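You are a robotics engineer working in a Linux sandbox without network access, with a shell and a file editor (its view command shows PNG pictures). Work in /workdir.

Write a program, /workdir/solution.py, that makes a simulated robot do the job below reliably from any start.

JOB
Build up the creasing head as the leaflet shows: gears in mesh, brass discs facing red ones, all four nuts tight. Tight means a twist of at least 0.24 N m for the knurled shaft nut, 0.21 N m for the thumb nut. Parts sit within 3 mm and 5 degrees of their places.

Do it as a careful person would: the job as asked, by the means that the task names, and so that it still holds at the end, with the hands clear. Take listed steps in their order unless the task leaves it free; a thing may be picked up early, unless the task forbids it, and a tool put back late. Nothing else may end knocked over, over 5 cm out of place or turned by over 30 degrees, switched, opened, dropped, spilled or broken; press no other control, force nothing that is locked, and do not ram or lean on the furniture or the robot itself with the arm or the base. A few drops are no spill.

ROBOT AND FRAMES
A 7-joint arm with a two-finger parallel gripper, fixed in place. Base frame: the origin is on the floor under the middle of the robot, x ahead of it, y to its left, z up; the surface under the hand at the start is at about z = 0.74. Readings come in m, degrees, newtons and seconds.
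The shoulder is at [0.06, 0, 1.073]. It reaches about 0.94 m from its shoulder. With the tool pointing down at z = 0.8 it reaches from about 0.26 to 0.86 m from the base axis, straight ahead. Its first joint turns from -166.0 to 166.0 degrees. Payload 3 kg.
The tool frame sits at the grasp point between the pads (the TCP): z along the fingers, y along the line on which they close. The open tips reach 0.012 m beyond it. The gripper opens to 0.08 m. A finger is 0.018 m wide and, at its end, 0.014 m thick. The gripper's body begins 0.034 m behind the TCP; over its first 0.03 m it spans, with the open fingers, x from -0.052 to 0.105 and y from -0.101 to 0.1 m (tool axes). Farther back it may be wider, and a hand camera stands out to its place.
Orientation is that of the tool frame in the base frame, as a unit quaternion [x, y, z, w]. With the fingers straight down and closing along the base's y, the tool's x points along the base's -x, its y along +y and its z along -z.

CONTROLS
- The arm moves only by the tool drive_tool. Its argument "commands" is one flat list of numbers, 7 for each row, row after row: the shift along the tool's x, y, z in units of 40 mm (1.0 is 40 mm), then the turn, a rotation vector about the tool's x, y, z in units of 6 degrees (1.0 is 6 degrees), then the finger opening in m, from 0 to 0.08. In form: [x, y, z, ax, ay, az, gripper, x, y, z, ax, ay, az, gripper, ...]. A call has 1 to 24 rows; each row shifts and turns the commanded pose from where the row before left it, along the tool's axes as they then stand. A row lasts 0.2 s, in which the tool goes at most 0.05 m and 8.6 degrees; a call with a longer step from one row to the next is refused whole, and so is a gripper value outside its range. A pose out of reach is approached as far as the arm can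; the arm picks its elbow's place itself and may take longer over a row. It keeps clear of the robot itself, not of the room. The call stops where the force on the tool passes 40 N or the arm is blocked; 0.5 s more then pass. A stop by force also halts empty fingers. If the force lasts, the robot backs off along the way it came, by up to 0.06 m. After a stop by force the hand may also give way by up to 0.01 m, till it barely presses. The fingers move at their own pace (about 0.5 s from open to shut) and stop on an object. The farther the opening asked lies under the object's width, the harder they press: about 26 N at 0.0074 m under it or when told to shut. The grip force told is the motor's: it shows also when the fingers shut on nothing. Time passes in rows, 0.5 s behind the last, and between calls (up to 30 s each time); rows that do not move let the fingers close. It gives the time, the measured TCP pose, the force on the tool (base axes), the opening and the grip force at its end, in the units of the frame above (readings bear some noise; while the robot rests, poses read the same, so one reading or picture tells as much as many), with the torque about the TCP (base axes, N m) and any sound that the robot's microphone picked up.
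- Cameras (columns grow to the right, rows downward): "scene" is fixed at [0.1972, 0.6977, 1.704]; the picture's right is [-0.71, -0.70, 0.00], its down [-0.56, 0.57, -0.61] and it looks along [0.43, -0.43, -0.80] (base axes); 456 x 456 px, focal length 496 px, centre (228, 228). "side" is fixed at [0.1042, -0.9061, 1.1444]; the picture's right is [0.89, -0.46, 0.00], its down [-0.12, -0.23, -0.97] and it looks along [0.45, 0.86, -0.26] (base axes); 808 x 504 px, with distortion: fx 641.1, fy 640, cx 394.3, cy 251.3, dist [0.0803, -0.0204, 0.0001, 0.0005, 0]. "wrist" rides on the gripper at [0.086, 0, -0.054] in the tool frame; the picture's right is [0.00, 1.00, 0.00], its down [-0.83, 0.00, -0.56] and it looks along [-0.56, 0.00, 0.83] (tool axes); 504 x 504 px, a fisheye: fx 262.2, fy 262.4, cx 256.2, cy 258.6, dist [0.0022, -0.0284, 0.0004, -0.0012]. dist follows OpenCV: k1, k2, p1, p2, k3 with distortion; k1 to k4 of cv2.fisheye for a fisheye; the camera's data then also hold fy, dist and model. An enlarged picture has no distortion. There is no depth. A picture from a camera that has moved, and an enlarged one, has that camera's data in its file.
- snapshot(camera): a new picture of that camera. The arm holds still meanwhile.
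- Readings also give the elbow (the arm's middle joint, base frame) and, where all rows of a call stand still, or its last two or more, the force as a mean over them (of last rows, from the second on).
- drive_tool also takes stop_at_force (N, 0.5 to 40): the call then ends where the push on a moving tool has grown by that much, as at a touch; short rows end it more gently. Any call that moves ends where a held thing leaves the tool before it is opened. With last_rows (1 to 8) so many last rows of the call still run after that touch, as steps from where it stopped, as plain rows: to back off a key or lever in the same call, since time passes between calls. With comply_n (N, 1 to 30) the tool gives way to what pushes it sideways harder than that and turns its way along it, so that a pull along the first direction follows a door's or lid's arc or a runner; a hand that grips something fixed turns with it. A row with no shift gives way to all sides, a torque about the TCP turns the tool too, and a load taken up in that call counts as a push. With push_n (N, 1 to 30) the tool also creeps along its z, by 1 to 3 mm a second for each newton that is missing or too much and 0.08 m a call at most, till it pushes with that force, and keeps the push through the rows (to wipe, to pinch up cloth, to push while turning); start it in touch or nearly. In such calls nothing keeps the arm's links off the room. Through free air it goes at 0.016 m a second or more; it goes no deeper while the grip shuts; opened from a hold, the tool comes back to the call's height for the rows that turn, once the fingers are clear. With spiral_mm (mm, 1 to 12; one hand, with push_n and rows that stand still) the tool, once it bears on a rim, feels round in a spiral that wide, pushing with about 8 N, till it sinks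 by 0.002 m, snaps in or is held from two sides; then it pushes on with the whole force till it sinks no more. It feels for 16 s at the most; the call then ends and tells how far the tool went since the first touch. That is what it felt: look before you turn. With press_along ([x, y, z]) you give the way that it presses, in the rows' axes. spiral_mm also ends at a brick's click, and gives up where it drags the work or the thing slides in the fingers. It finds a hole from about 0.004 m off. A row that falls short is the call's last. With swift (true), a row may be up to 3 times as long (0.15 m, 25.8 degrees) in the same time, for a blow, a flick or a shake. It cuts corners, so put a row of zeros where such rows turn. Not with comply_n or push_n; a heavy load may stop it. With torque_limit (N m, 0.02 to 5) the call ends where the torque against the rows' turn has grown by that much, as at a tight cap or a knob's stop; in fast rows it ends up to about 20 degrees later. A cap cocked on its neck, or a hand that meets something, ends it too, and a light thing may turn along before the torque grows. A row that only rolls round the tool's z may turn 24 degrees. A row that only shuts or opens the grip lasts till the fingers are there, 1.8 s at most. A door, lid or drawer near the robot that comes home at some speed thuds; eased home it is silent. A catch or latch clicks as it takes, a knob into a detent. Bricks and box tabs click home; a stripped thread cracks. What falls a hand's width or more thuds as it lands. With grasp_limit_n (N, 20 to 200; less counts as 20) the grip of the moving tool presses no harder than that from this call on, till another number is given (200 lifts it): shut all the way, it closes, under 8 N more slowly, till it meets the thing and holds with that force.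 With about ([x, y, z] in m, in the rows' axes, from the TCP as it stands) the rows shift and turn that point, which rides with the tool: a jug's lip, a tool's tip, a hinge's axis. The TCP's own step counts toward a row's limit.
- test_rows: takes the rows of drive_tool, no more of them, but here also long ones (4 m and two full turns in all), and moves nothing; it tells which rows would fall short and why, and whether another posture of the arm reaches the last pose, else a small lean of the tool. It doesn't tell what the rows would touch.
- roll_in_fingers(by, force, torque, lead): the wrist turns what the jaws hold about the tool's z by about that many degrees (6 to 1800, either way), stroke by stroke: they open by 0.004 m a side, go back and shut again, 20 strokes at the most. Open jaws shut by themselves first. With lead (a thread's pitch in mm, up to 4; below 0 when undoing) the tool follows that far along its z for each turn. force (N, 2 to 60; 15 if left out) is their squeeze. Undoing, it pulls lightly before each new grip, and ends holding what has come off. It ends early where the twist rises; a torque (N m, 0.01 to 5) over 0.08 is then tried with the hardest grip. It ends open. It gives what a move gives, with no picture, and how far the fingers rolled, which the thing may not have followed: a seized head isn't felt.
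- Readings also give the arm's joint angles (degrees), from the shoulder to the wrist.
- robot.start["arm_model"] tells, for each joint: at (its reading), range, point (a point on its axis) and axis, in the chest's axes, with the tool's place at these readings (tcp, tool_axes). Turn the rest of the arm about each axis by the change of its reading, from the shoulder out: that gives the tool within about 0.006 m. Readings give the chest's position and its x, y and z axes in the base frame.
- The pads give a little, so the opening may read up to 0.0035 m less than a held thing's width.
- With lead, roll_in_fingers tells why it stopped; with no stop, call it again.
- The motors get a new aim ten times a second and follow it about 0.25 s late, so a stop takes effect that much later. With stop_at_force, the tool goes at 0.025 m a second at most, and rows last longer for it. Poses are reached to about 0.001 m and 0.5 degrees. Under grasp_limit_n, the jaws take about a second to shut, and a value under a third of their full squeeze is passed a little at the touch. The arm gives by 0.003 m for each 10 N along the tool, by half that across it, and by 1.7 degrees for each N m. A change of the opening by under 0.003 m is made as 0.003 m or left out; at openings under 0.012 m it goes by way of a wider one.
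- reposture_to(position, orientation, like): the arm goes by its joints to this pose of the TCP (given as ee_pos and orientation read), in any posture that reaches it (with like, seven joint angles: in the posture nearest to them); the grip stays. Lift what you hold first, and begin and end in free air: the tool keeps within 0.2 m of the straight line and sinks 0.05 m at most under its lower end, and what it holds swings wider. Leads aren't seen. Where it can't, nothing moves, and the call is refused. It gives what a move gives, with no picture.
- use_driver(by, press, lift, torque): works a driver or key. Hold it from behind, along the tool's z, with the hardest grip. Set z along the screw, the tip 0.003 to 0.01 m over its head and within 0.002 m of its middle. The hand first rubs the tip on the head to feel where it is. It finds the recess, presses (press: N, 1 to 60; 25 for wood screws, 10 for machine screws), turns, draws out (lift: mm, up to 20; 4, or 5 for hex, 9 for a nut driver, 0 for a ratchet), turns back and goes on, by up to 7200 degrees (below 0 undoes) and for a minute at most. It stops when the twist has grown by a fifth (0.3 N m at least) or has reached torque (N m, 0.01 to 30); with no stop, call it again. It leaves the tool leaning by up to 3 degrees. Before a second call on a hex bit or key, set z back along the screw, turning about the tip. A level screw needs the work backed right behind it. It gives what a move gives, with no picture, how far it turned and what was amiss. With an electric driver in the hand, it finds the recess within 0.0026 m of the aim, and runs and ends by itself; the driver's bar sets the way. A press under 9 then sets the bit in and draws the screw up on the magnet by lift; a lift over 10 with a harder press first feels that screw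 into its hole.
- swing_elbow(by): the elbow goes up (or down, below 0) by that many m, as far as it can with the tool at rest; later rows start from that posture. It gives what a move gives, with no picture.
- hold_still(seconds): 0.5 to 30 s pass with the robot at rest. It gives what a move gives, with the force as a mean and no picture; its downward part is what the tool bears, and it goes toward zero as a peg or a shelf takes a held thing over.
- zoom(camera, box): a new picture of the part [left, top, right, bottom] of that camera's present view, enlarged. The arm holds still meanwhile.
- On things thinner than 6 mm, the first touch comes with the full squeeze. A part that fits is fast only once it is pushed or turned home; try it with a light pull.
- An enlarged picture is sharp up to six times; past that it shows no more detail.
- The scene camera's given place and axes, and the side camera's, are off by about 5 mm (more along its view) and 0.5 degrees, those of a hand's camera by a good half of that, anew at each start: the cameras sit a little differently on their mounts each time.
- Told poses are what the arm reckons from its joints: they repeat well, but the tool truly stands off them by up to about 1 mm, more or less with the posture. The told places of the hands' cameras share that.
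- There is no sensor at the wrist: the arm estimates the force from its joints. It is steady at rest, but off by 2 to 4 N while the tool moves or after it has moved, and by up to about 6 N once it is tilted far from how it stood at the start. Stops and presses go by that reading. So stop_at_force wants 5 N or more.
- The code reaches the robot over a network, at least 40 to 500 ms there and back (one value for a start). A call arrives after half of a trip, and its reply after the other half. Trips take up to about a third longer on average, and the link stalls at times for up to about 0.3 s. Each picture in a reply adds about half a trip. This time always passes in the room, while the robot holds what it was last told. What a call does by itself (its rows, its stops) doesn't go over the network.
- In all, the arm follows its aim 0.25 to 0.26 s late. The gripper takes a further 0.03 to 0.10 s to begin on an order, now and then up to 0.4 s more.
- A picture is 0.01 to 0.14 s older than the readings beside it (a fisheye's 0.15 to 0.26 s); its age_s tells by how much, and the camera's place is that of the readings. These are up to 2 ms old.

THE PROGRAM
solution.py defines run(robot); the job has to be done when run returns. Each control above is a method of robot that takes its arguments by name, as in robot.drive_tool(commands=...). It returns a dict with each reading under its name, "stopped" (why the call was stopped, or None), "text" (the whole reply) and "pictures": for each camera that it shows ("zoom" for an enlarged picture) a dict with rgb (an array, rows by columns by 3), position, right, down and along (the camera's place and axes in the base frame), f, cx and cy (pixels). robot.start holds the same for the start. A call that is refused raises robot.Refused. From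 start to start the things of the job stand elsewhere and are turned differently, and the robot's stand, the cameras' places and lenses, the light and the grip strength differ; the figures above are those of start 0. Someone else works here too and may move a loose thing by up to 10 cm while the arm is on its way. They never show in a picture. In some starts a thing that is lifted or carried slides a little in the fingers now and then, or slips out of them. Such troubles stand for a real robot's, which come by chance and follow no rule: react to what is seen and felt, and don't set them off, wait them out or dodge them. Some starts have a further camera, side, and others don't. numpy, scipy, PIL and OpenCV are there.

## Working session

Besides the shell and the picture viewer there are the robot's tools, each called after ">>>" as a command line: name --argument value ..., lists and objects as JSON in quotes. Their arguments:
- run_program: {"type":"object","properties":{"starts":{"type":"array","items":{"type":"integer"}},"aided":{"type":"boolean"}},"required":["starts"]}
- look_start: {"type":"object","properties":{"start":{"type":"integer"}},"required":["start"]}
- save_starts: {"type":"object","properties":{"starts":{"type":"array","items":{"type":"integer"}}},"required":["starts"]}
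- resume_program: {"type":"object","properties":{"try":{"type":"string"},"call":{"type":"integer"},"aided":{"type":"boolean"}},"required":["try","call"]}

Start 0 reads:
clock: 0.0
ee_pos: [0.425, -0.0041, 1.0942]
orientation: [-0.001, 1.0, -0.001, 0.001]
contact_force: [0.0, 0.0, 0.0]
torque: [0.0, 0.0, 0.0]
gripper_width: 0.08
grip_force: 0.0
joint angles: [0.1, -33.9, -0.6, 147.8, -0.5, 66.0, -0.3]
elbow: [-0.0479, -0.001, 1.3809]
chest position: [0.0002, -0.0, 1.0729]
chest axes: [[1.0, -0.0002, 0.0], [0.0002, 1.0, 0.0], [0.0, 0.0, 1.0]]
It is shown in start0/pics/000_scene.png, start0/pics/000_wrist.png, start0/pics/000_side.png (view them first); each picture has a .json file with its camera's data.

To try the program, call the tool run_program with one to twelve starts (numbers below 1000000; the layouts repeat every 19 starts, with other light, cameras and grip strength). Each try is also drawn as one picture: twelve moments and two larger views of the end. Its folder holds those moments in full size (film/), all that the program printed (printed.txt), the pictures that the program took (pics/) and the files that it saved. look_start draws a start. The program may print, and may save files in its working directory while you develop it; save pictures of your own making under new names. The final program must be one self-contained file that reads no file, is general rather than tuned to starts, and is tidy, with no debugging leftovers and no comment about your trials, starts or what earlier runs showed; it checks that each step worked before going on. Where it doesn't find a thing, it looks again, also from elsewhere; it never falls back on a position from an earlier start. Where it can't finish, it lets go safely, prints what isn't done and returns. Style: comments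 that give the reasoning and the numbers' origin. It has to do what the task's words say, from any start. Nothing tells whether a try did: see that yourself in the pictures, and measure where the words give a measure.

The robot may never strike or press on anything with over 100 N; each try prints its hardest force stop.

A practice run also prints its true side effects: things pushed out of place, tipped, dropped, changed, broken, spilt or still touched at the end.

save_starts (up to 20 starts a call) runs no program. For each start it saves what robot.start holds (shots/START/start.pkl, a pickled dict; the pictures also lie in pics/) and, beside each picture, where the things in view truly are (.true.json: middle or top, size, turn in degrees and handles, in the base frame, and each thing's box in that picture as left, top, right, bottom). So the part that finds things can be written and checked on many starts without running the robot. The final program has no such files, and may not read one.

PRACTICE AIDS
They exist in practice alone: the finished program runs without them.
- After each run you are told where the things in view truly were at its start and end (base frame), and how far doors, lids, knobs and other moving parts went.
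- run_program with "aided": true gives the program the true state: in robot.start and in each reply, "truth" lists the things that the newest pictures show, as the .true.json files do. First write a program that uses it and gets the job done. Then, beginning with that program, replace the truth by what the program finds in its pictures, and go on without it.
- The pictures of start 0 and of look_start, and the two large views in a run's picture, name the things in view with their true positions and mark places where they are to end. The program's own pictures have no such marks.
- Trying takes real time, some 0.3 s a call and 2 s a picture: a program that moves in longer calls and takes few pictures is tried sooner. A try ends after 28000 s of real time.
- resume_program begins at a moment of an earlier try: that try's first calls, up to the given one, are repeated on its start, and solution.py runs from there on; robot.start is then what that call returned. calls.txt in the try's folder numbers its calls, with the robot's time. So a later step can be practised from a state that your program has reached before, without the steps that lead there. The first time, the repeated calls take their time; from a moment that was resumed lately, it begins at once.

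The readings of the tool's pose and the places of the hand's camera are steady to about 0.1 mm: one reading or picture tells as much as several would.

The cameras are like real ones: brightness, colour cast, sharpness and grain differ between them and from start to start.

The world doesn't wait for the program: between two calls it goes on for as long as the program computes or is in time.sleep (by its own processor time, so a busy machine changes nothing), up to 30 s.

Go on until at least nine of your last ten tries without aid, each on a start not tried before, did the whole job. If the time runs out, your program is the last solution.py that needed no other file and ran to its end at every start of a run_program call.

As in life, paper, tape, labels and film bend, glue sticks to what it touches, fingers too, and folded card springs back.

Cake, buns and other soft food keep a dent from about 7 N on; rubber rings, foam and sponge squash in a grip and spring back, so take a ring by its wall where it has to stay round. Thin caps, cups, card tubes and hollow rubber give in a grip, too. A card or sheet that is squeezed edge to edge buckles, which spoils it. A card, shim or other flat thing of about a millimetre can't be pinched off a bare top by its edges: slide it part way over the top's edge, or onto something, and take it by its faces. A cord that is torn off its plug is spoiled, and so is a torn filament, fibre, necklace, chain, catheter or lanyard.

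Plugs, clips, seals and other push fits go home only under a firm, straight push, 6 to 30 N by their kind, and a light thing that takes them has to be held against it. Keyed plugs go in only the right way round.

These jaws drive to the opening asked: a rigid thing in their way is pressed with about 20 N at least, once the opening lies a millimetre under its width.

```bash
cd /workdir; ls -laR . | head -50; cat start0/pics/*.json; nproc; free -g; python3 -c "import cv2, scipy, numpy; print(cv2.__version__, scipy.__version__, numpy.__version__)"; pip list 2>/dev/null
```

```text
.:
total 16
drwxr-xr-x  4 agent agent 4096 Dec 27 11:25 .
drwxr-xr-x 22 root  root  4096 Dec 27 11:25 ..
drwxr-xr-x  2 agent agent 4096 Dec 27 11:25 pics
drwxr-xr-x  3 agent agent 4096 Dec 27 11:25 start0

./pics:
total 8
drwxr-xr-x 2 agent agent 4096 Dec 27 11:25 .
drwxr-xr-x 4 agent agent 4096 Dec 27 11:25 ..

./start0:
total 12
drwxr-xr-x 3 agent agent 4096 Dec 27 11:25 .
drwxr-xr-x 4 agent agent 4096 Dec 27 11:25 ..
drwxr-xr-x 2 agent agent 4096 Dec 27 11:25 pics

./start0/pics:
total 1252
drwxr-xr-x 2 agent agent   4096 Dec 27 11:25 .
drwxr-xr-x 3 agent agent   4096 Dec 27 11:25 ..
-rw-r--r-- 1 agent agent    197 Jan  1  1970 000_scene.json
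-rw-r--r-- 1 agent agent 345891 Jan  1  1970 000_scene.png
-rw-r--r-- 1 agent agent    275 Jan  1  1970 000_side.json
-rw-r--r-- 1 agent agent 580435 Jan  1  1970 000_side.png
-rw-r--r-- 1 agent agent    275 Jan  1  1970 000_wrist.json
-rw-r--r-- 1 agent agent 328896 Jan  1  1970 000_wrist.png
{"position": [0.1972, 0.6977, 1.704], "right": [-0.7111, -0.7031, 0.0], "down": [-0.5593, 0.5657, -0.6059], "along": [0.426, -0.4309, -0.7955], "f": 495.5, "cx": 228.0, "cy": 228.0, "age_s": 0.041}{"position": [0.1042, -0.9061, 1.1444], "right": [0.8864, -0.4629, 0.0], "down": [-0.1197, -0.2292, -0.966], "along": [0.4472, 0.8563, -0.2586], "f": 641.1, "cx": 394.3, "cy": 251.3, "fy": 640.0, "dist": [0.0803, -0.0204, 0.0001, 0.0005, 0], "model": "radial", "age_s": 0.03}{"position": [0.3393, -0.0043, 1.1481], "right": [-0.0007, 1.0, -0.0027], "down": [0.8257, 0.0021, 0.5641], "along": [0.5641, -0.0017, -0.8257], "f": 262.2, "cx": 256.2, "cy": 258.6, "fy": 262.4, "dist": [0.0022, -0.0284, 0.0004, -0.0012], "model": "fisheye", "age_s": 0.206}2
               total        used        free      shared  buff/cache   available
Mem:               3           0           3           0           0           3
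Swap:              0           0           0
4.12.0 1.16.1 2.3.5
```

View /workdir/start0/pics/000_scene.png

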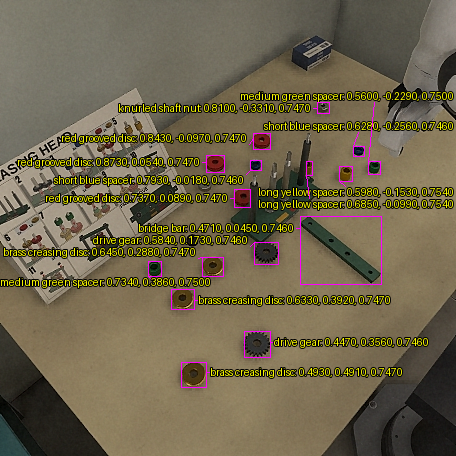

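View /workdir/start0/pics/000_wrist.png

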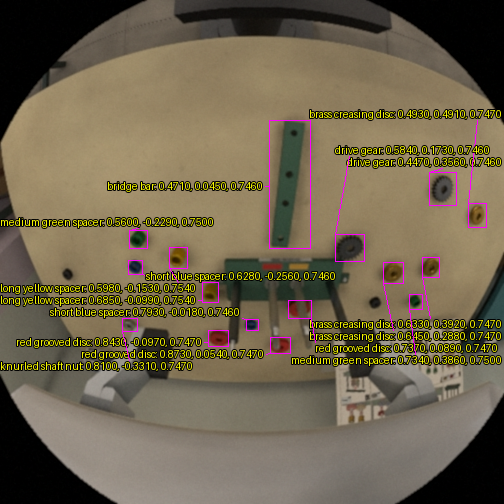

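View /workdir/start0/pics/000_side.png

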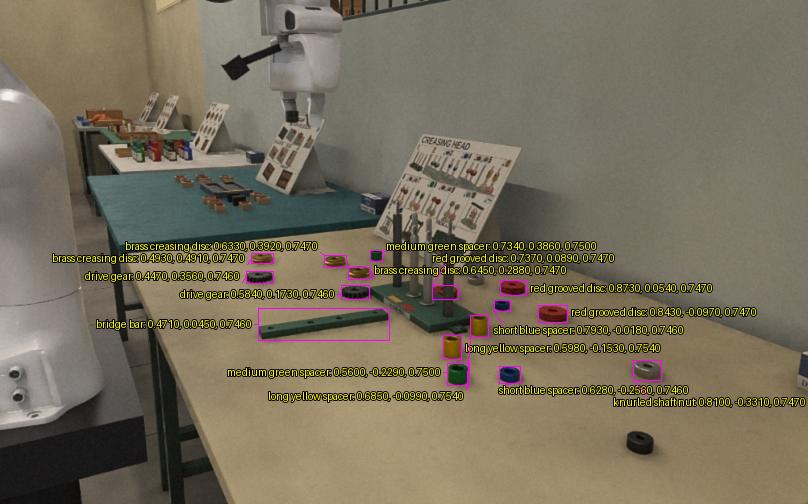

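>>> save_starts --starts '[0,1,2,3,4,5,6,7,8,9,10,11,12,13,14,15,16,17,18]'

```text
shots/0: start.pkl, pics/000_scene.true.json, pics/000_wrist.true.json, pics/000_side.true.json
shots/1: start.pkl, pics/000_scene.true.json, pics/000_wrist.true.json, pics/000_side.true.json
shots/2: start.pkl, pics/000_scene.true.json, pics/000_wrist.true.json, pics/000_side.true.json
shots/3: start.pkl, pics/000_scene.true.json, pics/000_wrist.true.json, pics/000_side.true.json
shots/4: start.pkl, pics/000_scene.true.json, pics/000_wrist.true.json, pics/000_side.true.json
shots/5: start.pkl, pics/000_scene.true.json, pics/000_wrist.true.json, pics/000_side.true.json
shots/6: start.pkl, pics/000_scene.true.json, pics/000_wrist.true.json, pics/000_side.true.json
shots/7: start.pkl, pics/000_scene.true.json, pics/000_wrist.true.json, pics/000_side.true.json
shots/8: start.pkl, pics/000_scene.true.json, pics/000_wrist.true.json, pics/000_side.true.json
shots/9: start.pkl, pics/000_scene.true.json, pics/000_wrist.true.json, pics/000_side.true.json
shots/10: start.pkl, pics/000_scene.true.json, pics/000_wrist.true.json, pics/000_side.true.json
shots/11: start.pkl, pics/000_scene.true.json, pics/000_wrist.true.json, pics/000_side.true.json
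shots/12: start.pkl, pics/000_scene.true.json, pics/000_wrist.true.json, pics/000_side.true.json
shots/13: start.pkl, pics/000_scene.true.json, pics/000_wrist.true.json, pics/000_side.true.json
shots/14: start.pkl, pics/000_scene.true.json, pics/000_wrist.true.json, pics/000_side.true.json
shots/15: start.pkl, pics/000_scene.true.json, pics/000_wrist.true.json, pics/000_side.true.json
shots/16: start.pkl, pics/000_scene.true.json, pics/000_wrist.true.json, pics/000_side.true.json
shots/17: start.pkl, pics/000_scene.true.json, pics/000_wrist.true.json, pics/000_side.true.json
shots/18: start.pkl, pics/000_scene.true.json, pics/000_wrist.true.json, pics/000_side.true.json
```

```bash
cd /workdir; mkdir -p v; cat > mont.py <<'E'
import cv2, numpy as np, sys
def mont(files, out, cols=3, scale=1.0, labels=None):
    ims=[cv2.imread(f) if isinstance(f,str) else f for f in files]
    ims=[cv2.resize(i,None,fx=scale,fy=scale,interpolation=cv2.INTER_CUBIC if scale>1 else cv2.INTER_AREA) for i in ims]
    h=max(i.shape[0] for i in ims); w=max(i.shape[1] for i in ims)
    rows=(len(ims)+cols-1)//cols
    o=np.zeros((rows*h,cols*w,3),np.uint8)
    for k,i in enumerate(ims):
        r,c=divmod(k,cols); o[r*h:r*h+i.shape[0],c*w:c*w+i.shape[1]]=i
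        if labels: cv2.putText(o,str(labels[k]),(c*w+3,r*h+16),0,0.5,(0,255,255),1)
    cv2.imwrite(out,o)
if __name__=='__main__':
    mont(sys.argv[4:],sys.argv[1],int(sys.argv[2]),float(sys.argv[3]),[f.split('/')[-1][:-4] for f in sys.argv[4:]])
E
python3 -c "
from mont import *
mont([f'shots/{i}/pics/000_scene.png' for i in range(12)],'v/a.png',4,1,list(range(12)))
mont([f'shots/{i}/pics/000_wrist.png' for i in range(12)],'v/b.png',4,1,list(range(12)))
"
python3 - <<'E'
import json,glob,collections,pickle
for i in range(19):
    th={}
    for f in glob.glob(f'shots/{i}/pics/*.true.json'):
        for t in json.load(open(f))['things']:
            th[(t['name'],tuple(t['centre']))]=t
    d=pickle.load(open(f'shots/{i}/start.pkl','rb'))
    print(i,d['ee_pos'],d['chest position'],dict(collections.Counter(k[0] for k in th)))
    print('    x',min(k[1][0] for k in th),max(k[1][0] for k in th),'y',min(k[1][1] for k in th),max(k[1][1] for k in th),'z',min(t['foot_top_z'][0] for t in th.values()))
E
```

```text
0 [0.425, -0.0041, 1.0942] [0.0002, -0.0, 1.0729] {'drive gear': 2, 'short blue spacer': 2, 'brass creasing disc': 3, 'long yellow spacer': 2, 'medium green spacer': 2, 'red grooved disc': 3, 'bridge bar': 1, 'knurled shaft nut': 1}
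    x 0.447 0.873 y -0.331 0.491 z 0.74
1 [0.3696, 0.0706, 1.1634] [-0.0, -0.0, 1.0729] {'drive gear': 2, 'short blue spacer': 2, 'brass creasing disc': 3, 'long yellow spacer': 2, 'medium green spacer': 2, 'red grooved disc': 3, 'bridge bar': 1, 'knurled shaft nut': 1}
    x 0.401 0.863 y -0.287 0.465 z 0.74
2 [0.3914, -0.1078, 1.1261] [0.0, -0.0002, 1.0731] {'drive gear': 2, 'short blue spacer': 2, 'brass creasing disc': 3, 'long yellow spacer': 2, 'medium green spacer': 2, 'red grooved disc': 3, 'bridge bar': 1, 'knurled shaft nut': 1}
    x 0.385 0.846 y -0.629 0.247 z 0.74
3 [0.3856, -0.0394, 1.1722] [-0.0001, -0.0001, 1.073] {'drive gear': 2, 'short blue spacer': 2, 'brass creasing disc': 3, 'long yellow spacer': 2, 'medium green spacer': 2, 'red grooved disc': 3, 'bridge bar': 1, 'knurled shaft nut': 1}
    x 0.416 0.867 y -0.303 0.596 z 0.74
4 [0.3943, -0.1165, 1.1616] [0.0, 0.0001, 1.073] {'drive gear': 2, 'short blue spacer': 2, 'brass creasing disc': 3, 'long yellow spacer': 2, 'medium green spacer': 2, 'red grooved disc': 3, 'bridge bar': 1, 'knurled shaft nut': 1}
    x 0.379 0.821 y -0.347 0.476 z 0.74
5 [0.3364, 0.2083, 1.13] [0.0001, 0.0, 1.073] {'drive gear': 2, 'short blue spacer': 2, 'brass creasing disc': 3, 'long yellow spacer': 2, 'medium green spacer': 2, 'red grooved disc': 3, 'bridge bar': 1, 'knurled shaft nut': 1}
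    x 0.474 0.895 y -0.39 0.507 z 0.74
6 [0.4469, -0.1886, 1.1187] [0.0, 0.0001, 1.073] {'drive gear': 2, 'short blue spacer': 2, 'brass creasing disc': 3, 'long yellow spacer': 2, 'medium green spacer': 2, 'red grooved disc': 3, 'bridge bar': 1, 'knurled shaft nut': 1}
    x 0.459 0.857 y -0.409 0.494 z 0.74
7 [0.2489, 0.5014, 1.1634] [0.0, 0.0001, 1.073] {'drive gear': 2, 'short blue spacer': 2, 'brass creasing disc': 3, 'long yellow spacer': 2, 'medium green spacer': 2, 'red grooved disc': 3, 'bridge bar': 1, 'knurled shaft nut': 1}
    x 0.425 0.815 y -0.284 0.541 z 0.74
8 [0.4482, 0.0469, 1.1284] [0.0, 0.0001, 1.0731] {'drive gear': 2, 'short blue spacer': 2, 'brass creasing disc': 3, 'long yellow spacer': 2, 'medium green spacer': 2, 'red grooved disc': 3, 'bridge bar': 1, 'knurled shaft nut': 1}
    x 0.357 0.916 y -0.344 0.544 z 0.74
9 [0.4173, 0.3664, 1.0818] [-0.0001, 0.0, 1.0731] {'drive gear': 2, 'short blue spacer': 2, 'brass creasing disc': 3, 'long yellow spacer': 2, 'medium green spacer': 2, 'red grooved disc': 3, 'bridge bar': 1, 'knurled shaft nut': 1}
    x 0.39 0.861 y -0.342 0.524 z 0.74
10 [0.4487, -0.131, 1.1161] [0.0001, -0.0, 1.0729] {'drive gear': 2, 'short blue spacer': 2, 'brass creasing disc': 3, 'long yellow spacer': 2, 'medium green spacer': 2, 'red grooved disc': 3, 'bridge bar': 1, 'knurled shaft nut': 1}
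    x 0.431 0.854 y -0.512 0.367 z 0.74
11 [0.5296, 0.0335, 1.1201] [0.0003, -0.0001, 1.0729] {'drive gear': 2, 'short blue spacer': 2, 'brass creasing disc': 3, 'long yellow spacer': 2, 'medium green spacer': 2, 'red grooved disc': 3, 'bridge bar': 1, 'knurled shaft nut': 1}
    x 0.421 0.785 y -0.5 0.399 z 0.74
12 [0.3823, 0.275, 1.1674] [0.0, 0.0001, 1.073] {'drive gear': 2, 'short blue spacer': 2, 'brass creasing disc': 3, 'long yellow spacer': 2, 'medium green spacer': 2, 'red grooved disc': 3, 'bridge bar': 1, 'knurled shaft nut': 1}
    x 0.366 0.891 y -0.32 0.539 z 0.74
13 [0.5122, 0.0266, 1.0649] [0.0, -0.0, 1.0728] {'drive gear': 2, 'short blue spacer': 2, 'brass creasing disc': 3, 'long yellow spacer': 2, 'medium green spacer': 2, 'red grooved disc': 3, 'bridge bar': 1, 'knurled shaft nut': 1}
    x 0.36 0.892 y -0.189 0.547 z 0.74
14 [0.4833, 0.0158, 1.0634] [0.0002, -0.0001, 1.0731] {'drive gear': 2, 'short blue spacer': 2, 'brass creasing disc': 3, 'long yellow spacer': 2, 'medium green spacer': 2, 'red grooved disc': 3, 'bridge bar': 1, 'knurled shaft nut': 1}
    x 0.387 0.9 y -0.271 0.486 z 0.74
15 [0.5587, -0.0313, 1.1161] [0.0001, 0.0002, 1.0731] {'drive gear': 2, 'short blue spacer': 2, 'brass creasing disc': 3, 'long yellow spacer': 2, 'medium green spacer': 2, 'red grooved disc': 3, 'bridge bar': 1, 'knurled shaft nut': 1}
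    x 0.368 0.808 y -0.261 0.461 z 0.74
16 [0.337, 0.3489, 1.0807] [0.0001, 0.0, 1.0729] {'drive gear': 2, 'short blue spacer': 2, 'brass creasing disc': 3, 'long yellow spacer': 2, 'medium green spacer': 2, 'red grooved disc': 3, 'bridge bar': 1, 'knurled shaft nut': 1}
    x 0.417 0.757 y -0.29 0.502 z 0.74
17 [0.3581, 0.4216, 1.1352] [-0.0, -0.0001, 1.073] {'drive gear': 2, 'short blue spacer': 2, 'brass creasing disc': 3, 'long yellow spacer': 2, 'medium green spacer': 2, 'red grooved disc': 3, 'bridge bar': 1, 'knurled shaft nut': 1}
    x 0.478 0.893 y -0.505 0.3 z 0.74
18 [0.4412, -0.1233, 1.0773] [-0.0, 0.0001, 1.0731] {'drive gear': 2, 'short blue spacer': 2, 'brass creasing disc': 3, 'long yellow spacer': 2, 'medium green spacer': 2, 'red grooved disc': 3, 'bridge bar': 1, 'knurled shaft nut': 1}
    x 0.079 0.816 y -0.81 -0.273 z 0.74
```

View /workdir/v/a.png

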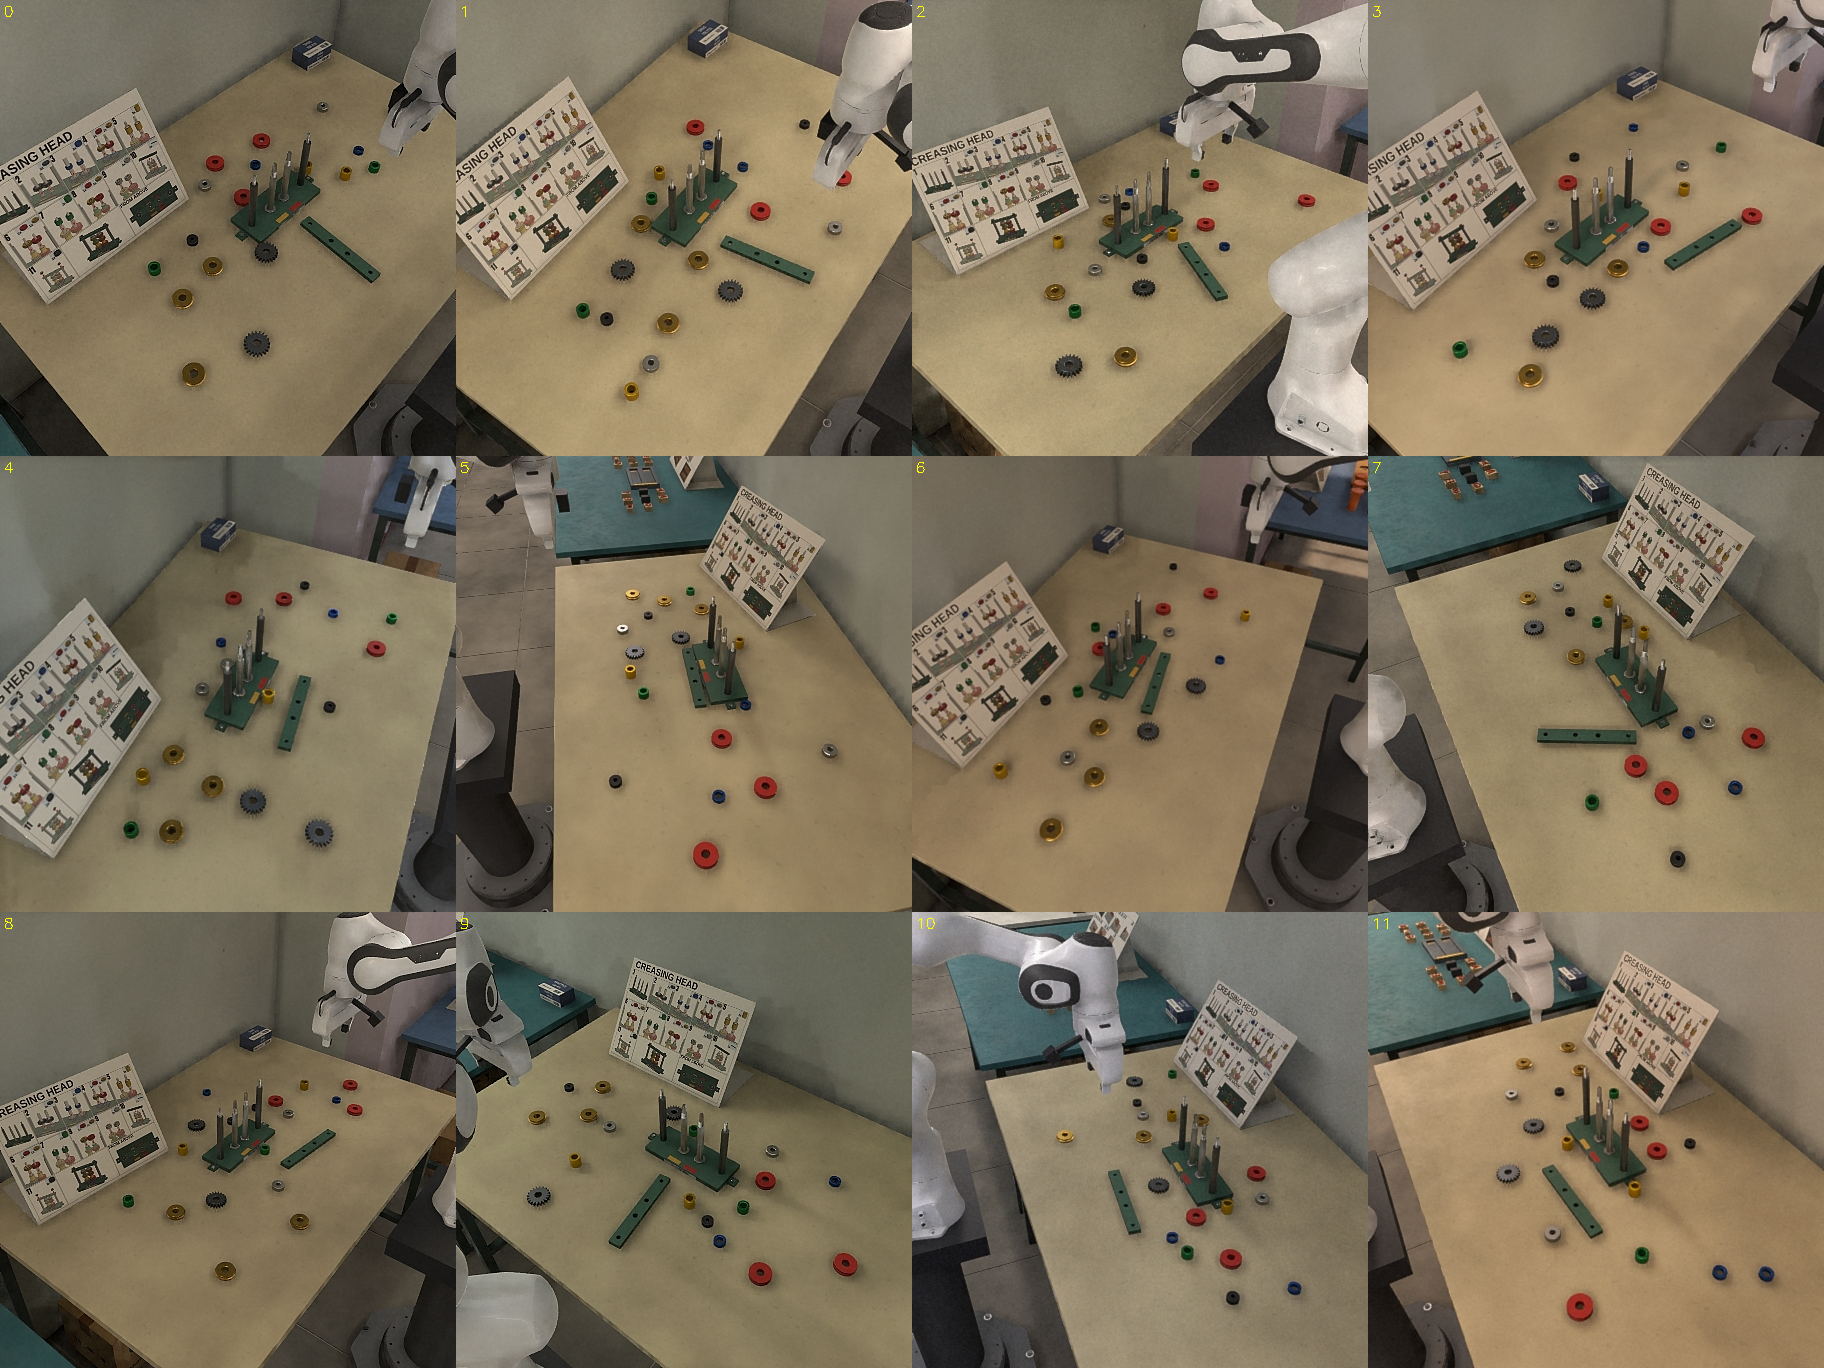

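View /workdir/v/b.png

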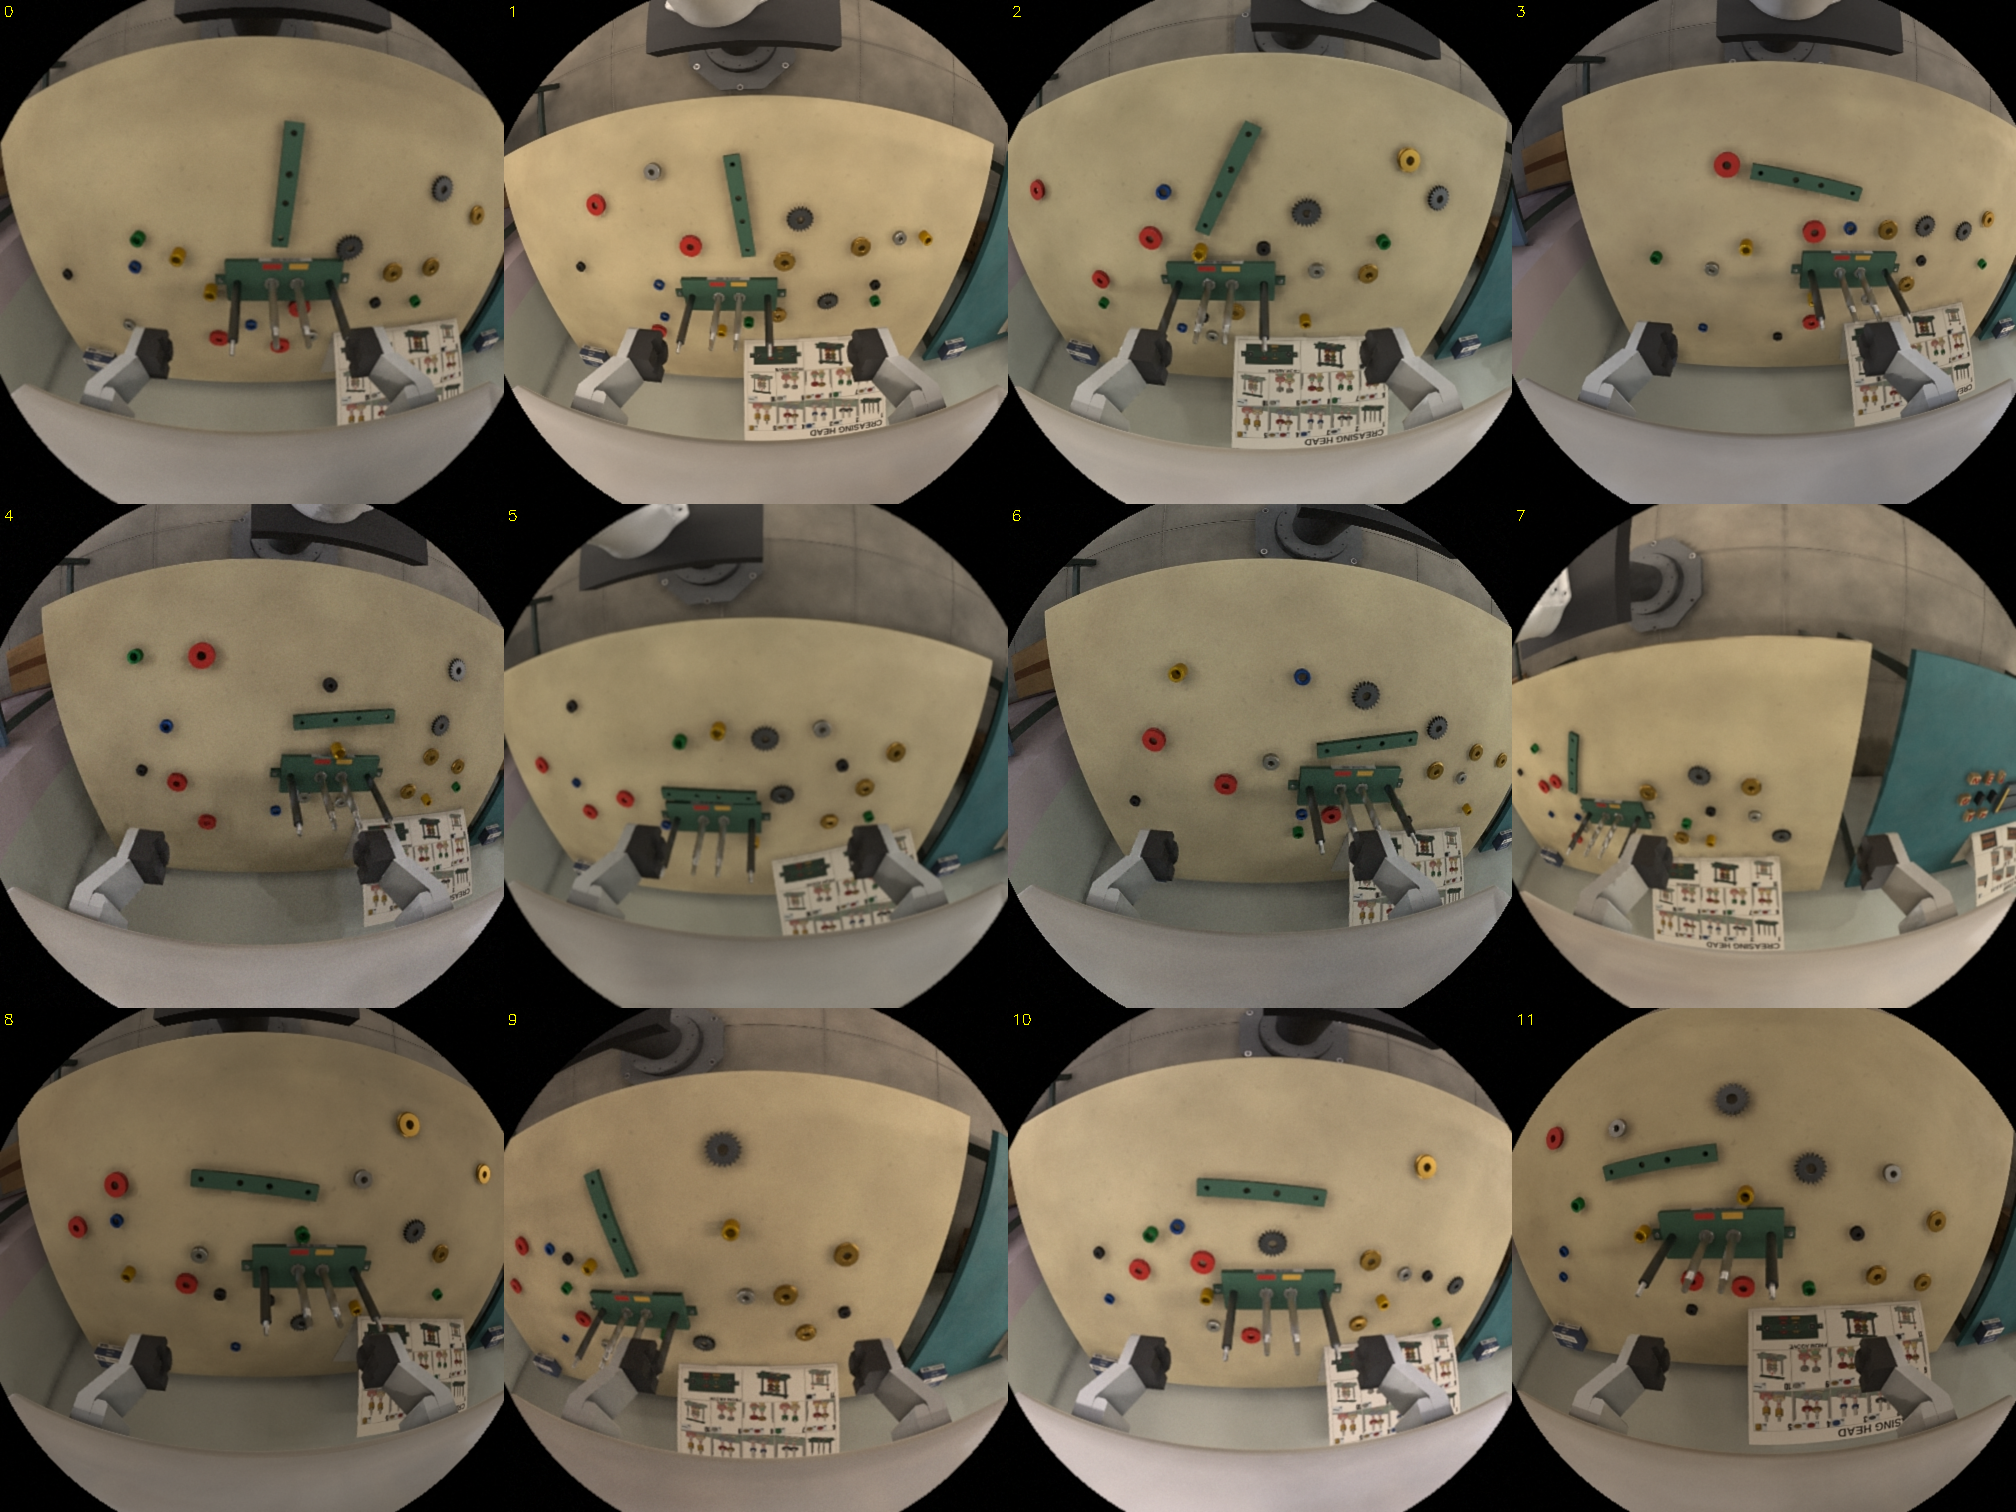

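```bash
cd /workdir; python3 -c "
from mont import *
mont([f'shots/{i}/pics/000_scene.png' for i in range(12,19)]+[f'shots/{i}/pics/000_wrist.png' for i in range(12,19)],'v/a.png',4,1,list(range(12,19))*2)
"
cat > solution.py <<'E'
import numpy as np
def run(robot):
    print(robot.start.get('truth'))
    for box in ([100,0,400,200],[160,20,310,170],[170,40,240,110],[220,50,290,120],[170,90,240,160],[220,100,290,170]):
        try:
            r=robot.zoom(camera='scene',box=box)
            print(r['text'], {k:(v.shape if k=='rgb' else v) for k,v in r['pictures']['zoom'].items()})
        except Exception as e: print(e)
    r=robot.zoom(camera='wrist',box=[160,340,350,460])
    print(r['text'], {k:(v.shape if k=='rgb' else v) for k,v in r['pictures']['zoom'].items()})
    r=robot.zoom(camera='wrist',box=[70,260,210,400])
    print(r['text'], {k:(v.shape if k=='rgb' else v) for k,v in r['pictures']['zoom'].items()})
E
```

```text
(no output)
```

View /workdir/v/a.png

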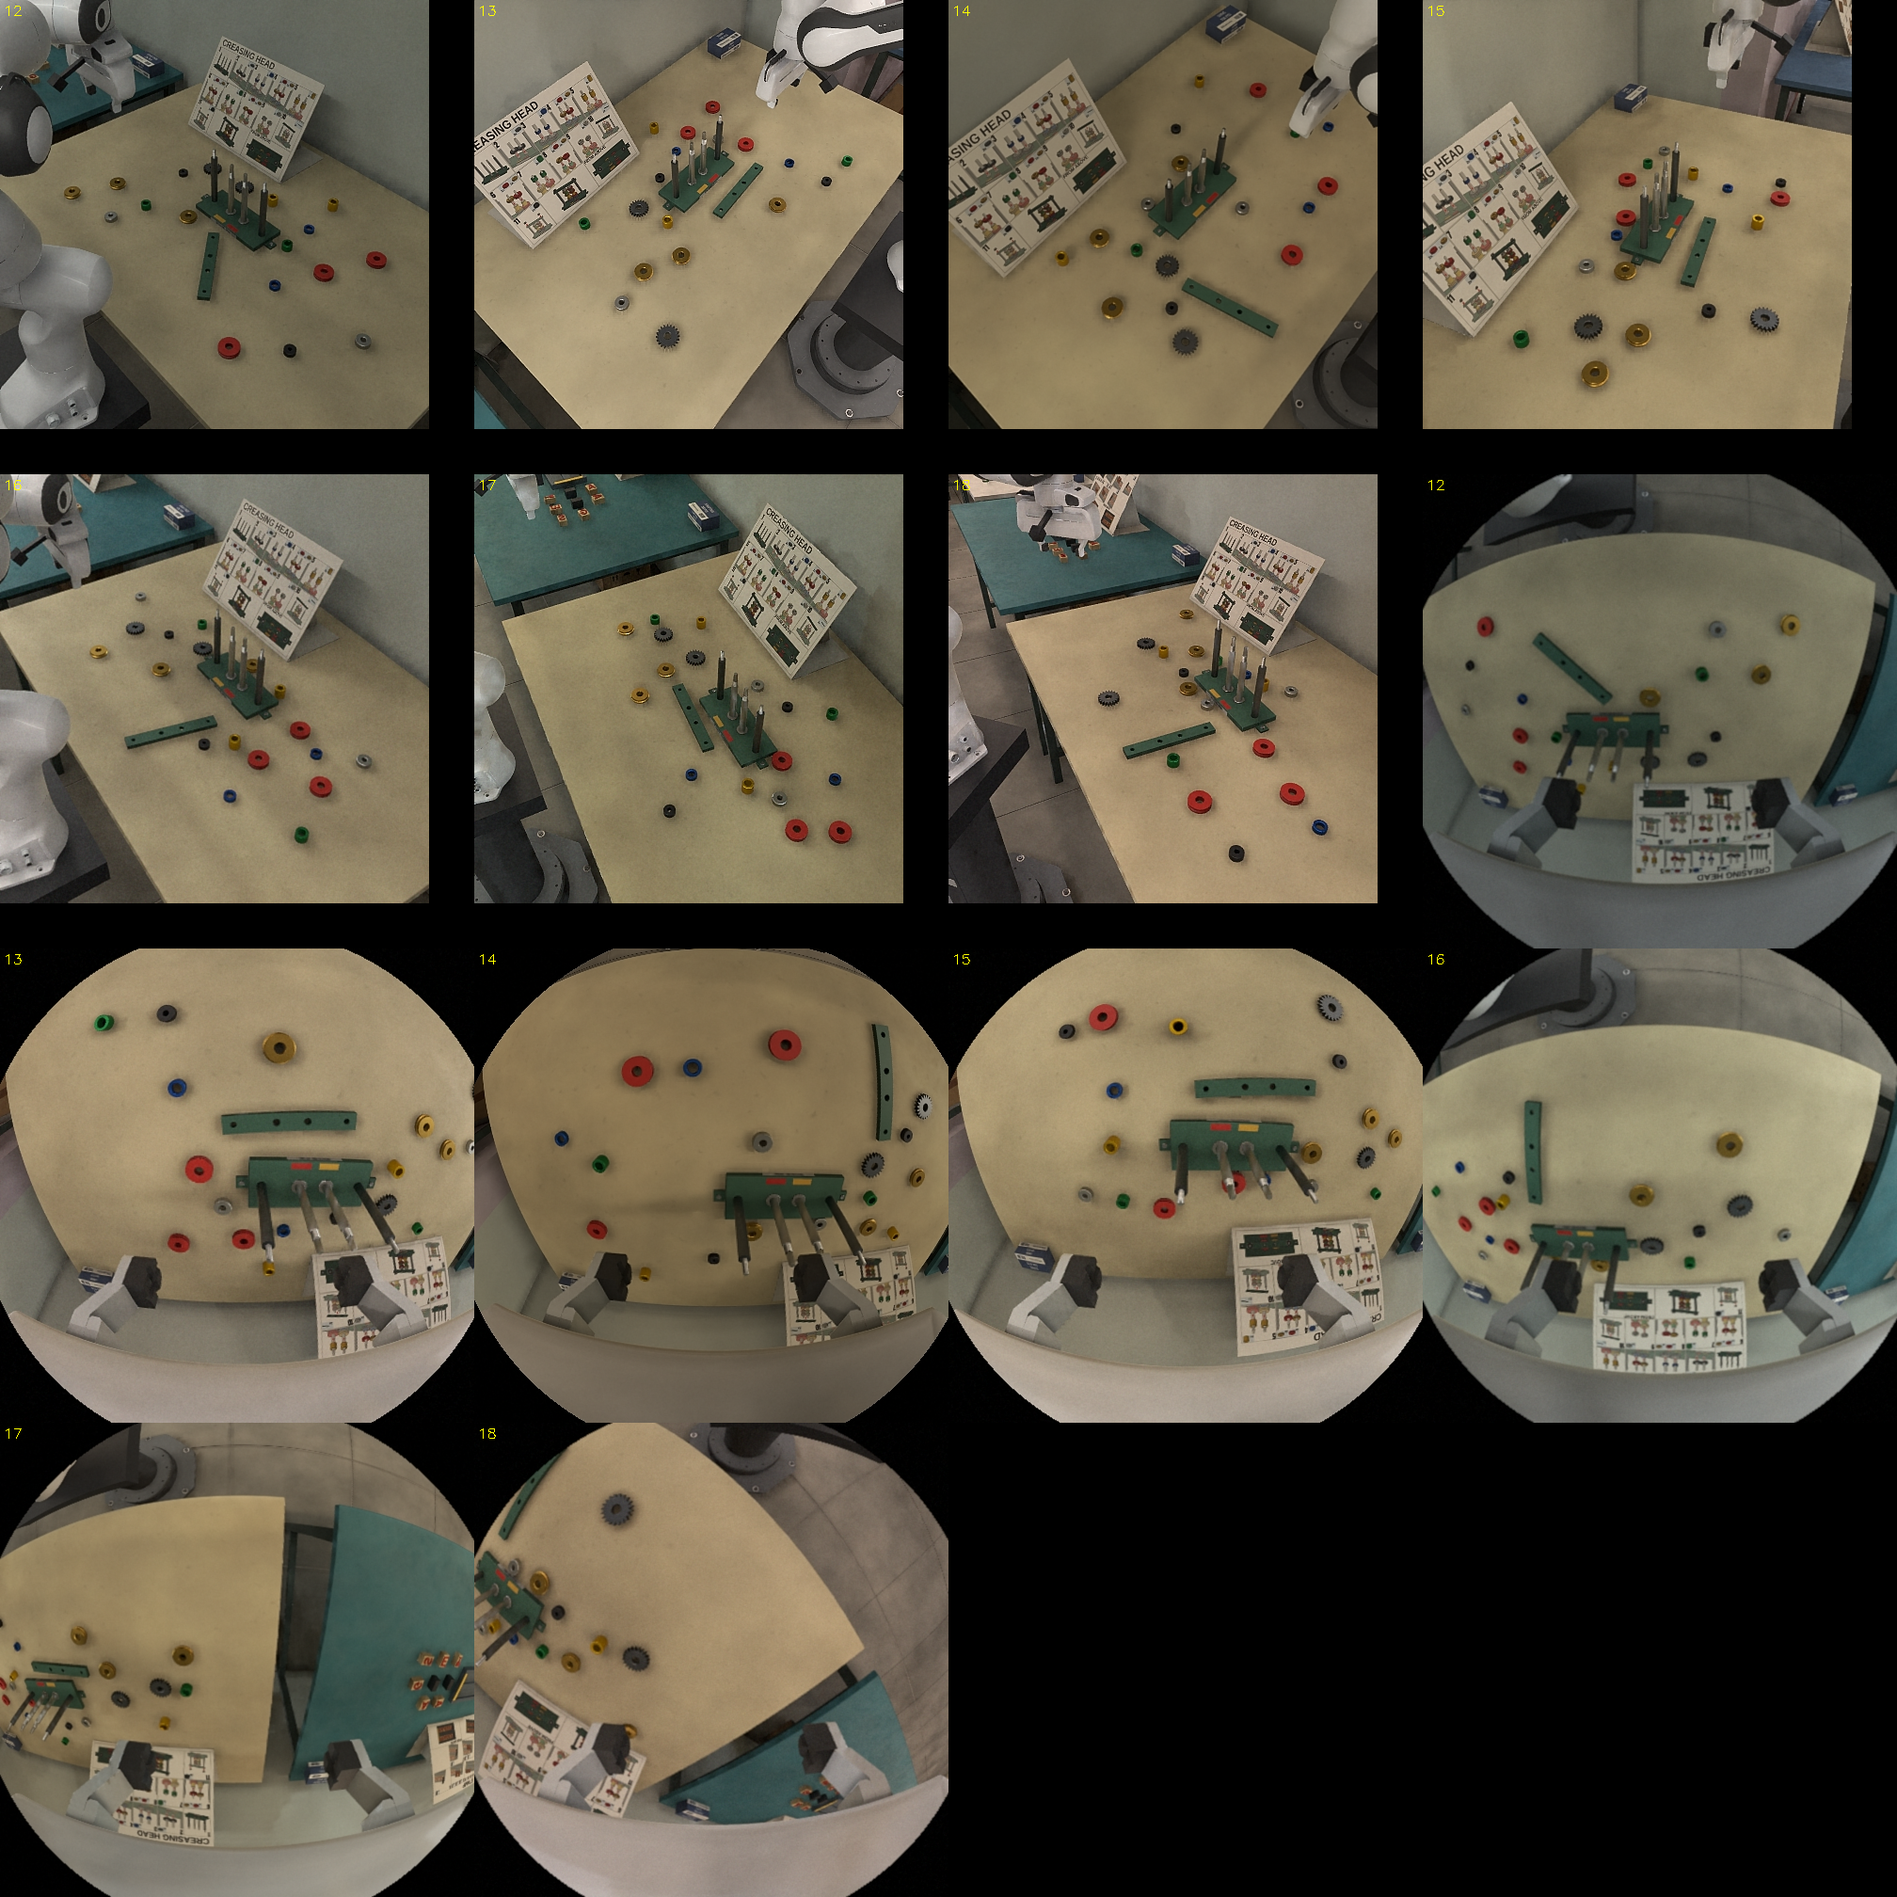

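>>> run_program --starts '[9]' --aided true

```text
start 9: the program ran to its end; ended at 1 s after 8 calls; force stops 0; side effects: none; picture: runs/002_start9/film.png
truly, at the start (base frame, m): drive gear middle [0.39, 0.315, 0.746], turned 41.0 degrees; short blue spacer middle [0.549, -0.097, 0.746], turned 70.0 degrees; brass creasing disc middle [0.773, 0.472, 0.747], turned 150.0 degrees; long yellow spacer middle [0.591, 0.018, 0.754], turned 153.0 degrees; brass creasing disc middle [0.662, 0.419, 0.747], turned -57.0 degrees; medium green spacer middle [0.655, -0.09, 0.75], turned 147.0 degrees; brass creasing disc middle [0.57, 0.524, 0.747], turned -175.0 degrees; drive gear middle [0.814, 0.238, 0.746], turned -47.0 degrees; short blue spacer middle [0.861, -0.225, 0.746], turned -74.0 degrees; red grooved disc middle [0.663, -0.342, 0.747], turned -143.0 degrees; long yellow spacer middle [0.519, 0.322, 0.754], turned -109.0 degrees; red grooved disc middle [0.534, -0.21, 0.747], turned 87.0 degrees; medium green spacer middle [0.788, 0.15, 0.75], turned -21.0 degrees; red grooved disc middle [0.759, -0.089, 0.747], turned -116.0 degrees; bridge bar middle [0.509, 0.097, 0.746], turned -172.0 degrees; knurled shaft nut middle [0.854, -0.052, 0.747], turned -114.0 degrees
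truly, at the end (base frame, m): drive gear middle [0.39, 0.315, 0.746], turned 41.0 degrees; short blue spacer middle [0.549, -0.097, 0.746], turned 70.0 degrees; brass creasing disc middle [0.773, 0.472, 0.747], turned 150.0 degrees; long yellow spacer middle [0.591, 0.018, 0.754], turned 153.0 degrees; brass creasing disc middle [0.662, 0.419, 0.747], turned -57.0 degrees; medium green spacer middle [0.655, -0.09, 0.75], turned 147.0 degrees; brass creasing disc middle [0.57, 0.524, 0.747], turned -175.0 degrees; drive gear middle [0.814, 0.238, 0.746], turned -47.0 degrees; short blue spacer middle [0.861, -0.225, 0.746], turned -74.0 degrees; red grooved disc middle [0.663, -0.342, 0.747], turned -143.0 degrees; long yellow spacer middle [0.519, 0.322, 0.754], turned -109.0 degrees; red grooved disc middle [0.534, -0.21, 0.747], turned 87.0 degrees; medium green spacer middle [0.788, 0.15, 0.75], turned -21.0 degrees; red grooved disc middle [0.759, -0.089, 0.747], turned -116.0 degrees; bridge bar middle [0.509, 0.097, 0.746], turned -172.0 degrees; knurled shaft nut middle [0.854, -0.052, 0.747], turned -114.0 degrees
.0, 'tilt': 0, 'foot_top_z': [0.74, 0.754]}]
1.52 times; it has an f, cx and cy of its own {'position': array([ 0.0063, -0.4091,  1.7113]), 'right': array([ 0.6073, -0.7945,  0.    ]), 'down': array([-0.5728, -0.4379, -0.693 ]), 'along': array([ 0.5505,  0.4208, -0.721 ]), 'f': 764.0, 'cx': 194.6, 'cy': 346.6, 'age_s': 0.048, 'rgb': (456, 456, 3)}
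3.04 times; it has an f, cx and cy of its own {'position': array([ 0.0063, -0.4091,  1.7113]), 'right': array([ 0.6073, -0.7945,  0.    ]), 'down': array([-0.5728, -0.4379, -0.693 ]), 'along': array([ 0.5505,  0.4208, -0.721 ]), 'f': 1528.0, 'cx': 206.7, 'cy': 632.3, 'age_s': 0.032, 'rgb': (456, 456, 3)}
6.51 times; it has an f, cx and cy of its own {'position': array([ 0.0063, -0.4091,  1.7113]), 'right': array([ 0.6073, -0.7945,  0.    ]), 'down': array([-0.5728, -0.4379, -0.693 ]), 'along': array([ 0.5505,  0.4208, -0.721 ]), 'f': 3274.3, 'cx': 377.8, 'cy': 1224.7, 'age_s': 0.049, 'rgb': (456, 456, 3)}
6.51 times; it has an f, cx and cy of its own {'position': array([ 0.0063, -0.4091,  1.7113]), 'right': array([ 0.6073, -0.7945,  0.    ]), 'down': array([-0.5728, -0.4379, -0.693 ]), 'along': array([ 0.5505,  0.4208, -0.721 ]), 'f': 3274.3, 'cx': 52.1, 'cy': 1159.5, 'age_s': 0.043, 'rgb': (456, 456, 3)}
6.51 times; it has an f, cx and cy of its own {'position': array([ 0.0063, -0.4091,  1.7113]), 'right': array([ 0.6073, -0.7945,  0.    ]), 'down': array([-0.5728, -0.4379, -0.693 ]), 'along': array([ 0.5505,  0.4208, -0.721 ]), 'f': 3274.3, 'cx': 377.8, 'cy': 899.0, 'age_s': 0.05, 'rgb': (456, 456, 3)}
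6.51 times; it has an f, cx and cy of its own {'position': array([ 0.0063, -0.4091,  1.7113]), 'right': array([ 0.6073, -0.7945,  0.    ]), 'down': array([-0.5728, -0.4379, -0.693 ]), 'along': array([ 0.5505,  0.4208, -0.721 ]), 'f': 3274.3, 'cx': 52.1, 'cy': 833.8, 'age_s': 0.044, 'rgb': (456, 456, 3)}
1.93 times; it has an f, cx and cy of its own {'position': array([0.3319, 0.3667, 1.1363]), 'right': array([1.5e-03, 1.0e+00, 1.0e-04]), 'down': array([ 0.8278, -0.0013,  0.561 ]), 'along': array([ 5.610e-01, -7.000e-04, -8.278e-01]), 'f': 507.2, 'cx': 255.4, 'cy': -96.9, 'age_s': 0.166, 'rgb': (504, 504, 3)}
2.28 times; it has an f, cx and cy of its own {'position': array([0.332 , 0.3667, 1.1363]), 'right': array([1.5e-03, 1.0e+00, 1.0e-04]), 'down': array([ 0.8278, -0.0013,  0.561 ]), 'along': array([ 5.610e-01, -7.000e-04, -8.278e-01]), 'f': 599.0, 'cx': 610.5, 'cy': 18.5, 'age_s': 0.183, 'rgb': (504, 504, 3)}
```

```bash
cd /workdir; ls runs/002_start9 runs/002_start9/*; cat runs/002_start9/calls.txt; python3 mont.py v/a.png 3 1.4 runs/002_start9/pics/00[2-8]*.png
```

```text
runs/002_start9/calls.txt
runs/002_start9/film.png
runs/002_start9/printed.txt
runs/002_start9/solution.py

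runs/002_start9:
calls.txt
film
film.png
pics
printed.txt
solution.py

runs/002_start9/film:
00_0s.png
01_0s.png
02_0s.png
03_0s.png
04_0s.png
05_0s.png
06_1s.png
07_1s.png
08_1s.png
09_1s.png
10_1s.png
11_1s.png

runs/002_start9/pics:
000_scene.json
000_scene.png
000_side.json
000_side.png
000_wrist.json
000_wrist.png
001_zoom.json
001_zoom.png
002_zoom.json
002_zoom.png
003_zoom.json
003_zoom.png
004_zoom.json
004_zoom.png
005_zoom.json
005_zoom.png
006_zoom.json
006_zoom.png
007_zoom.json
007_zoom.png
008_zoom.json
008_zoom.png
1 0.1 s zoom
2 0.2 s zoom
3 0.4 s zoom
4 0.6 s zoom
5 0.7 s zoom
6 0.8 s zoom
7 1.0 s zoom
8 1.1 s zoom
```

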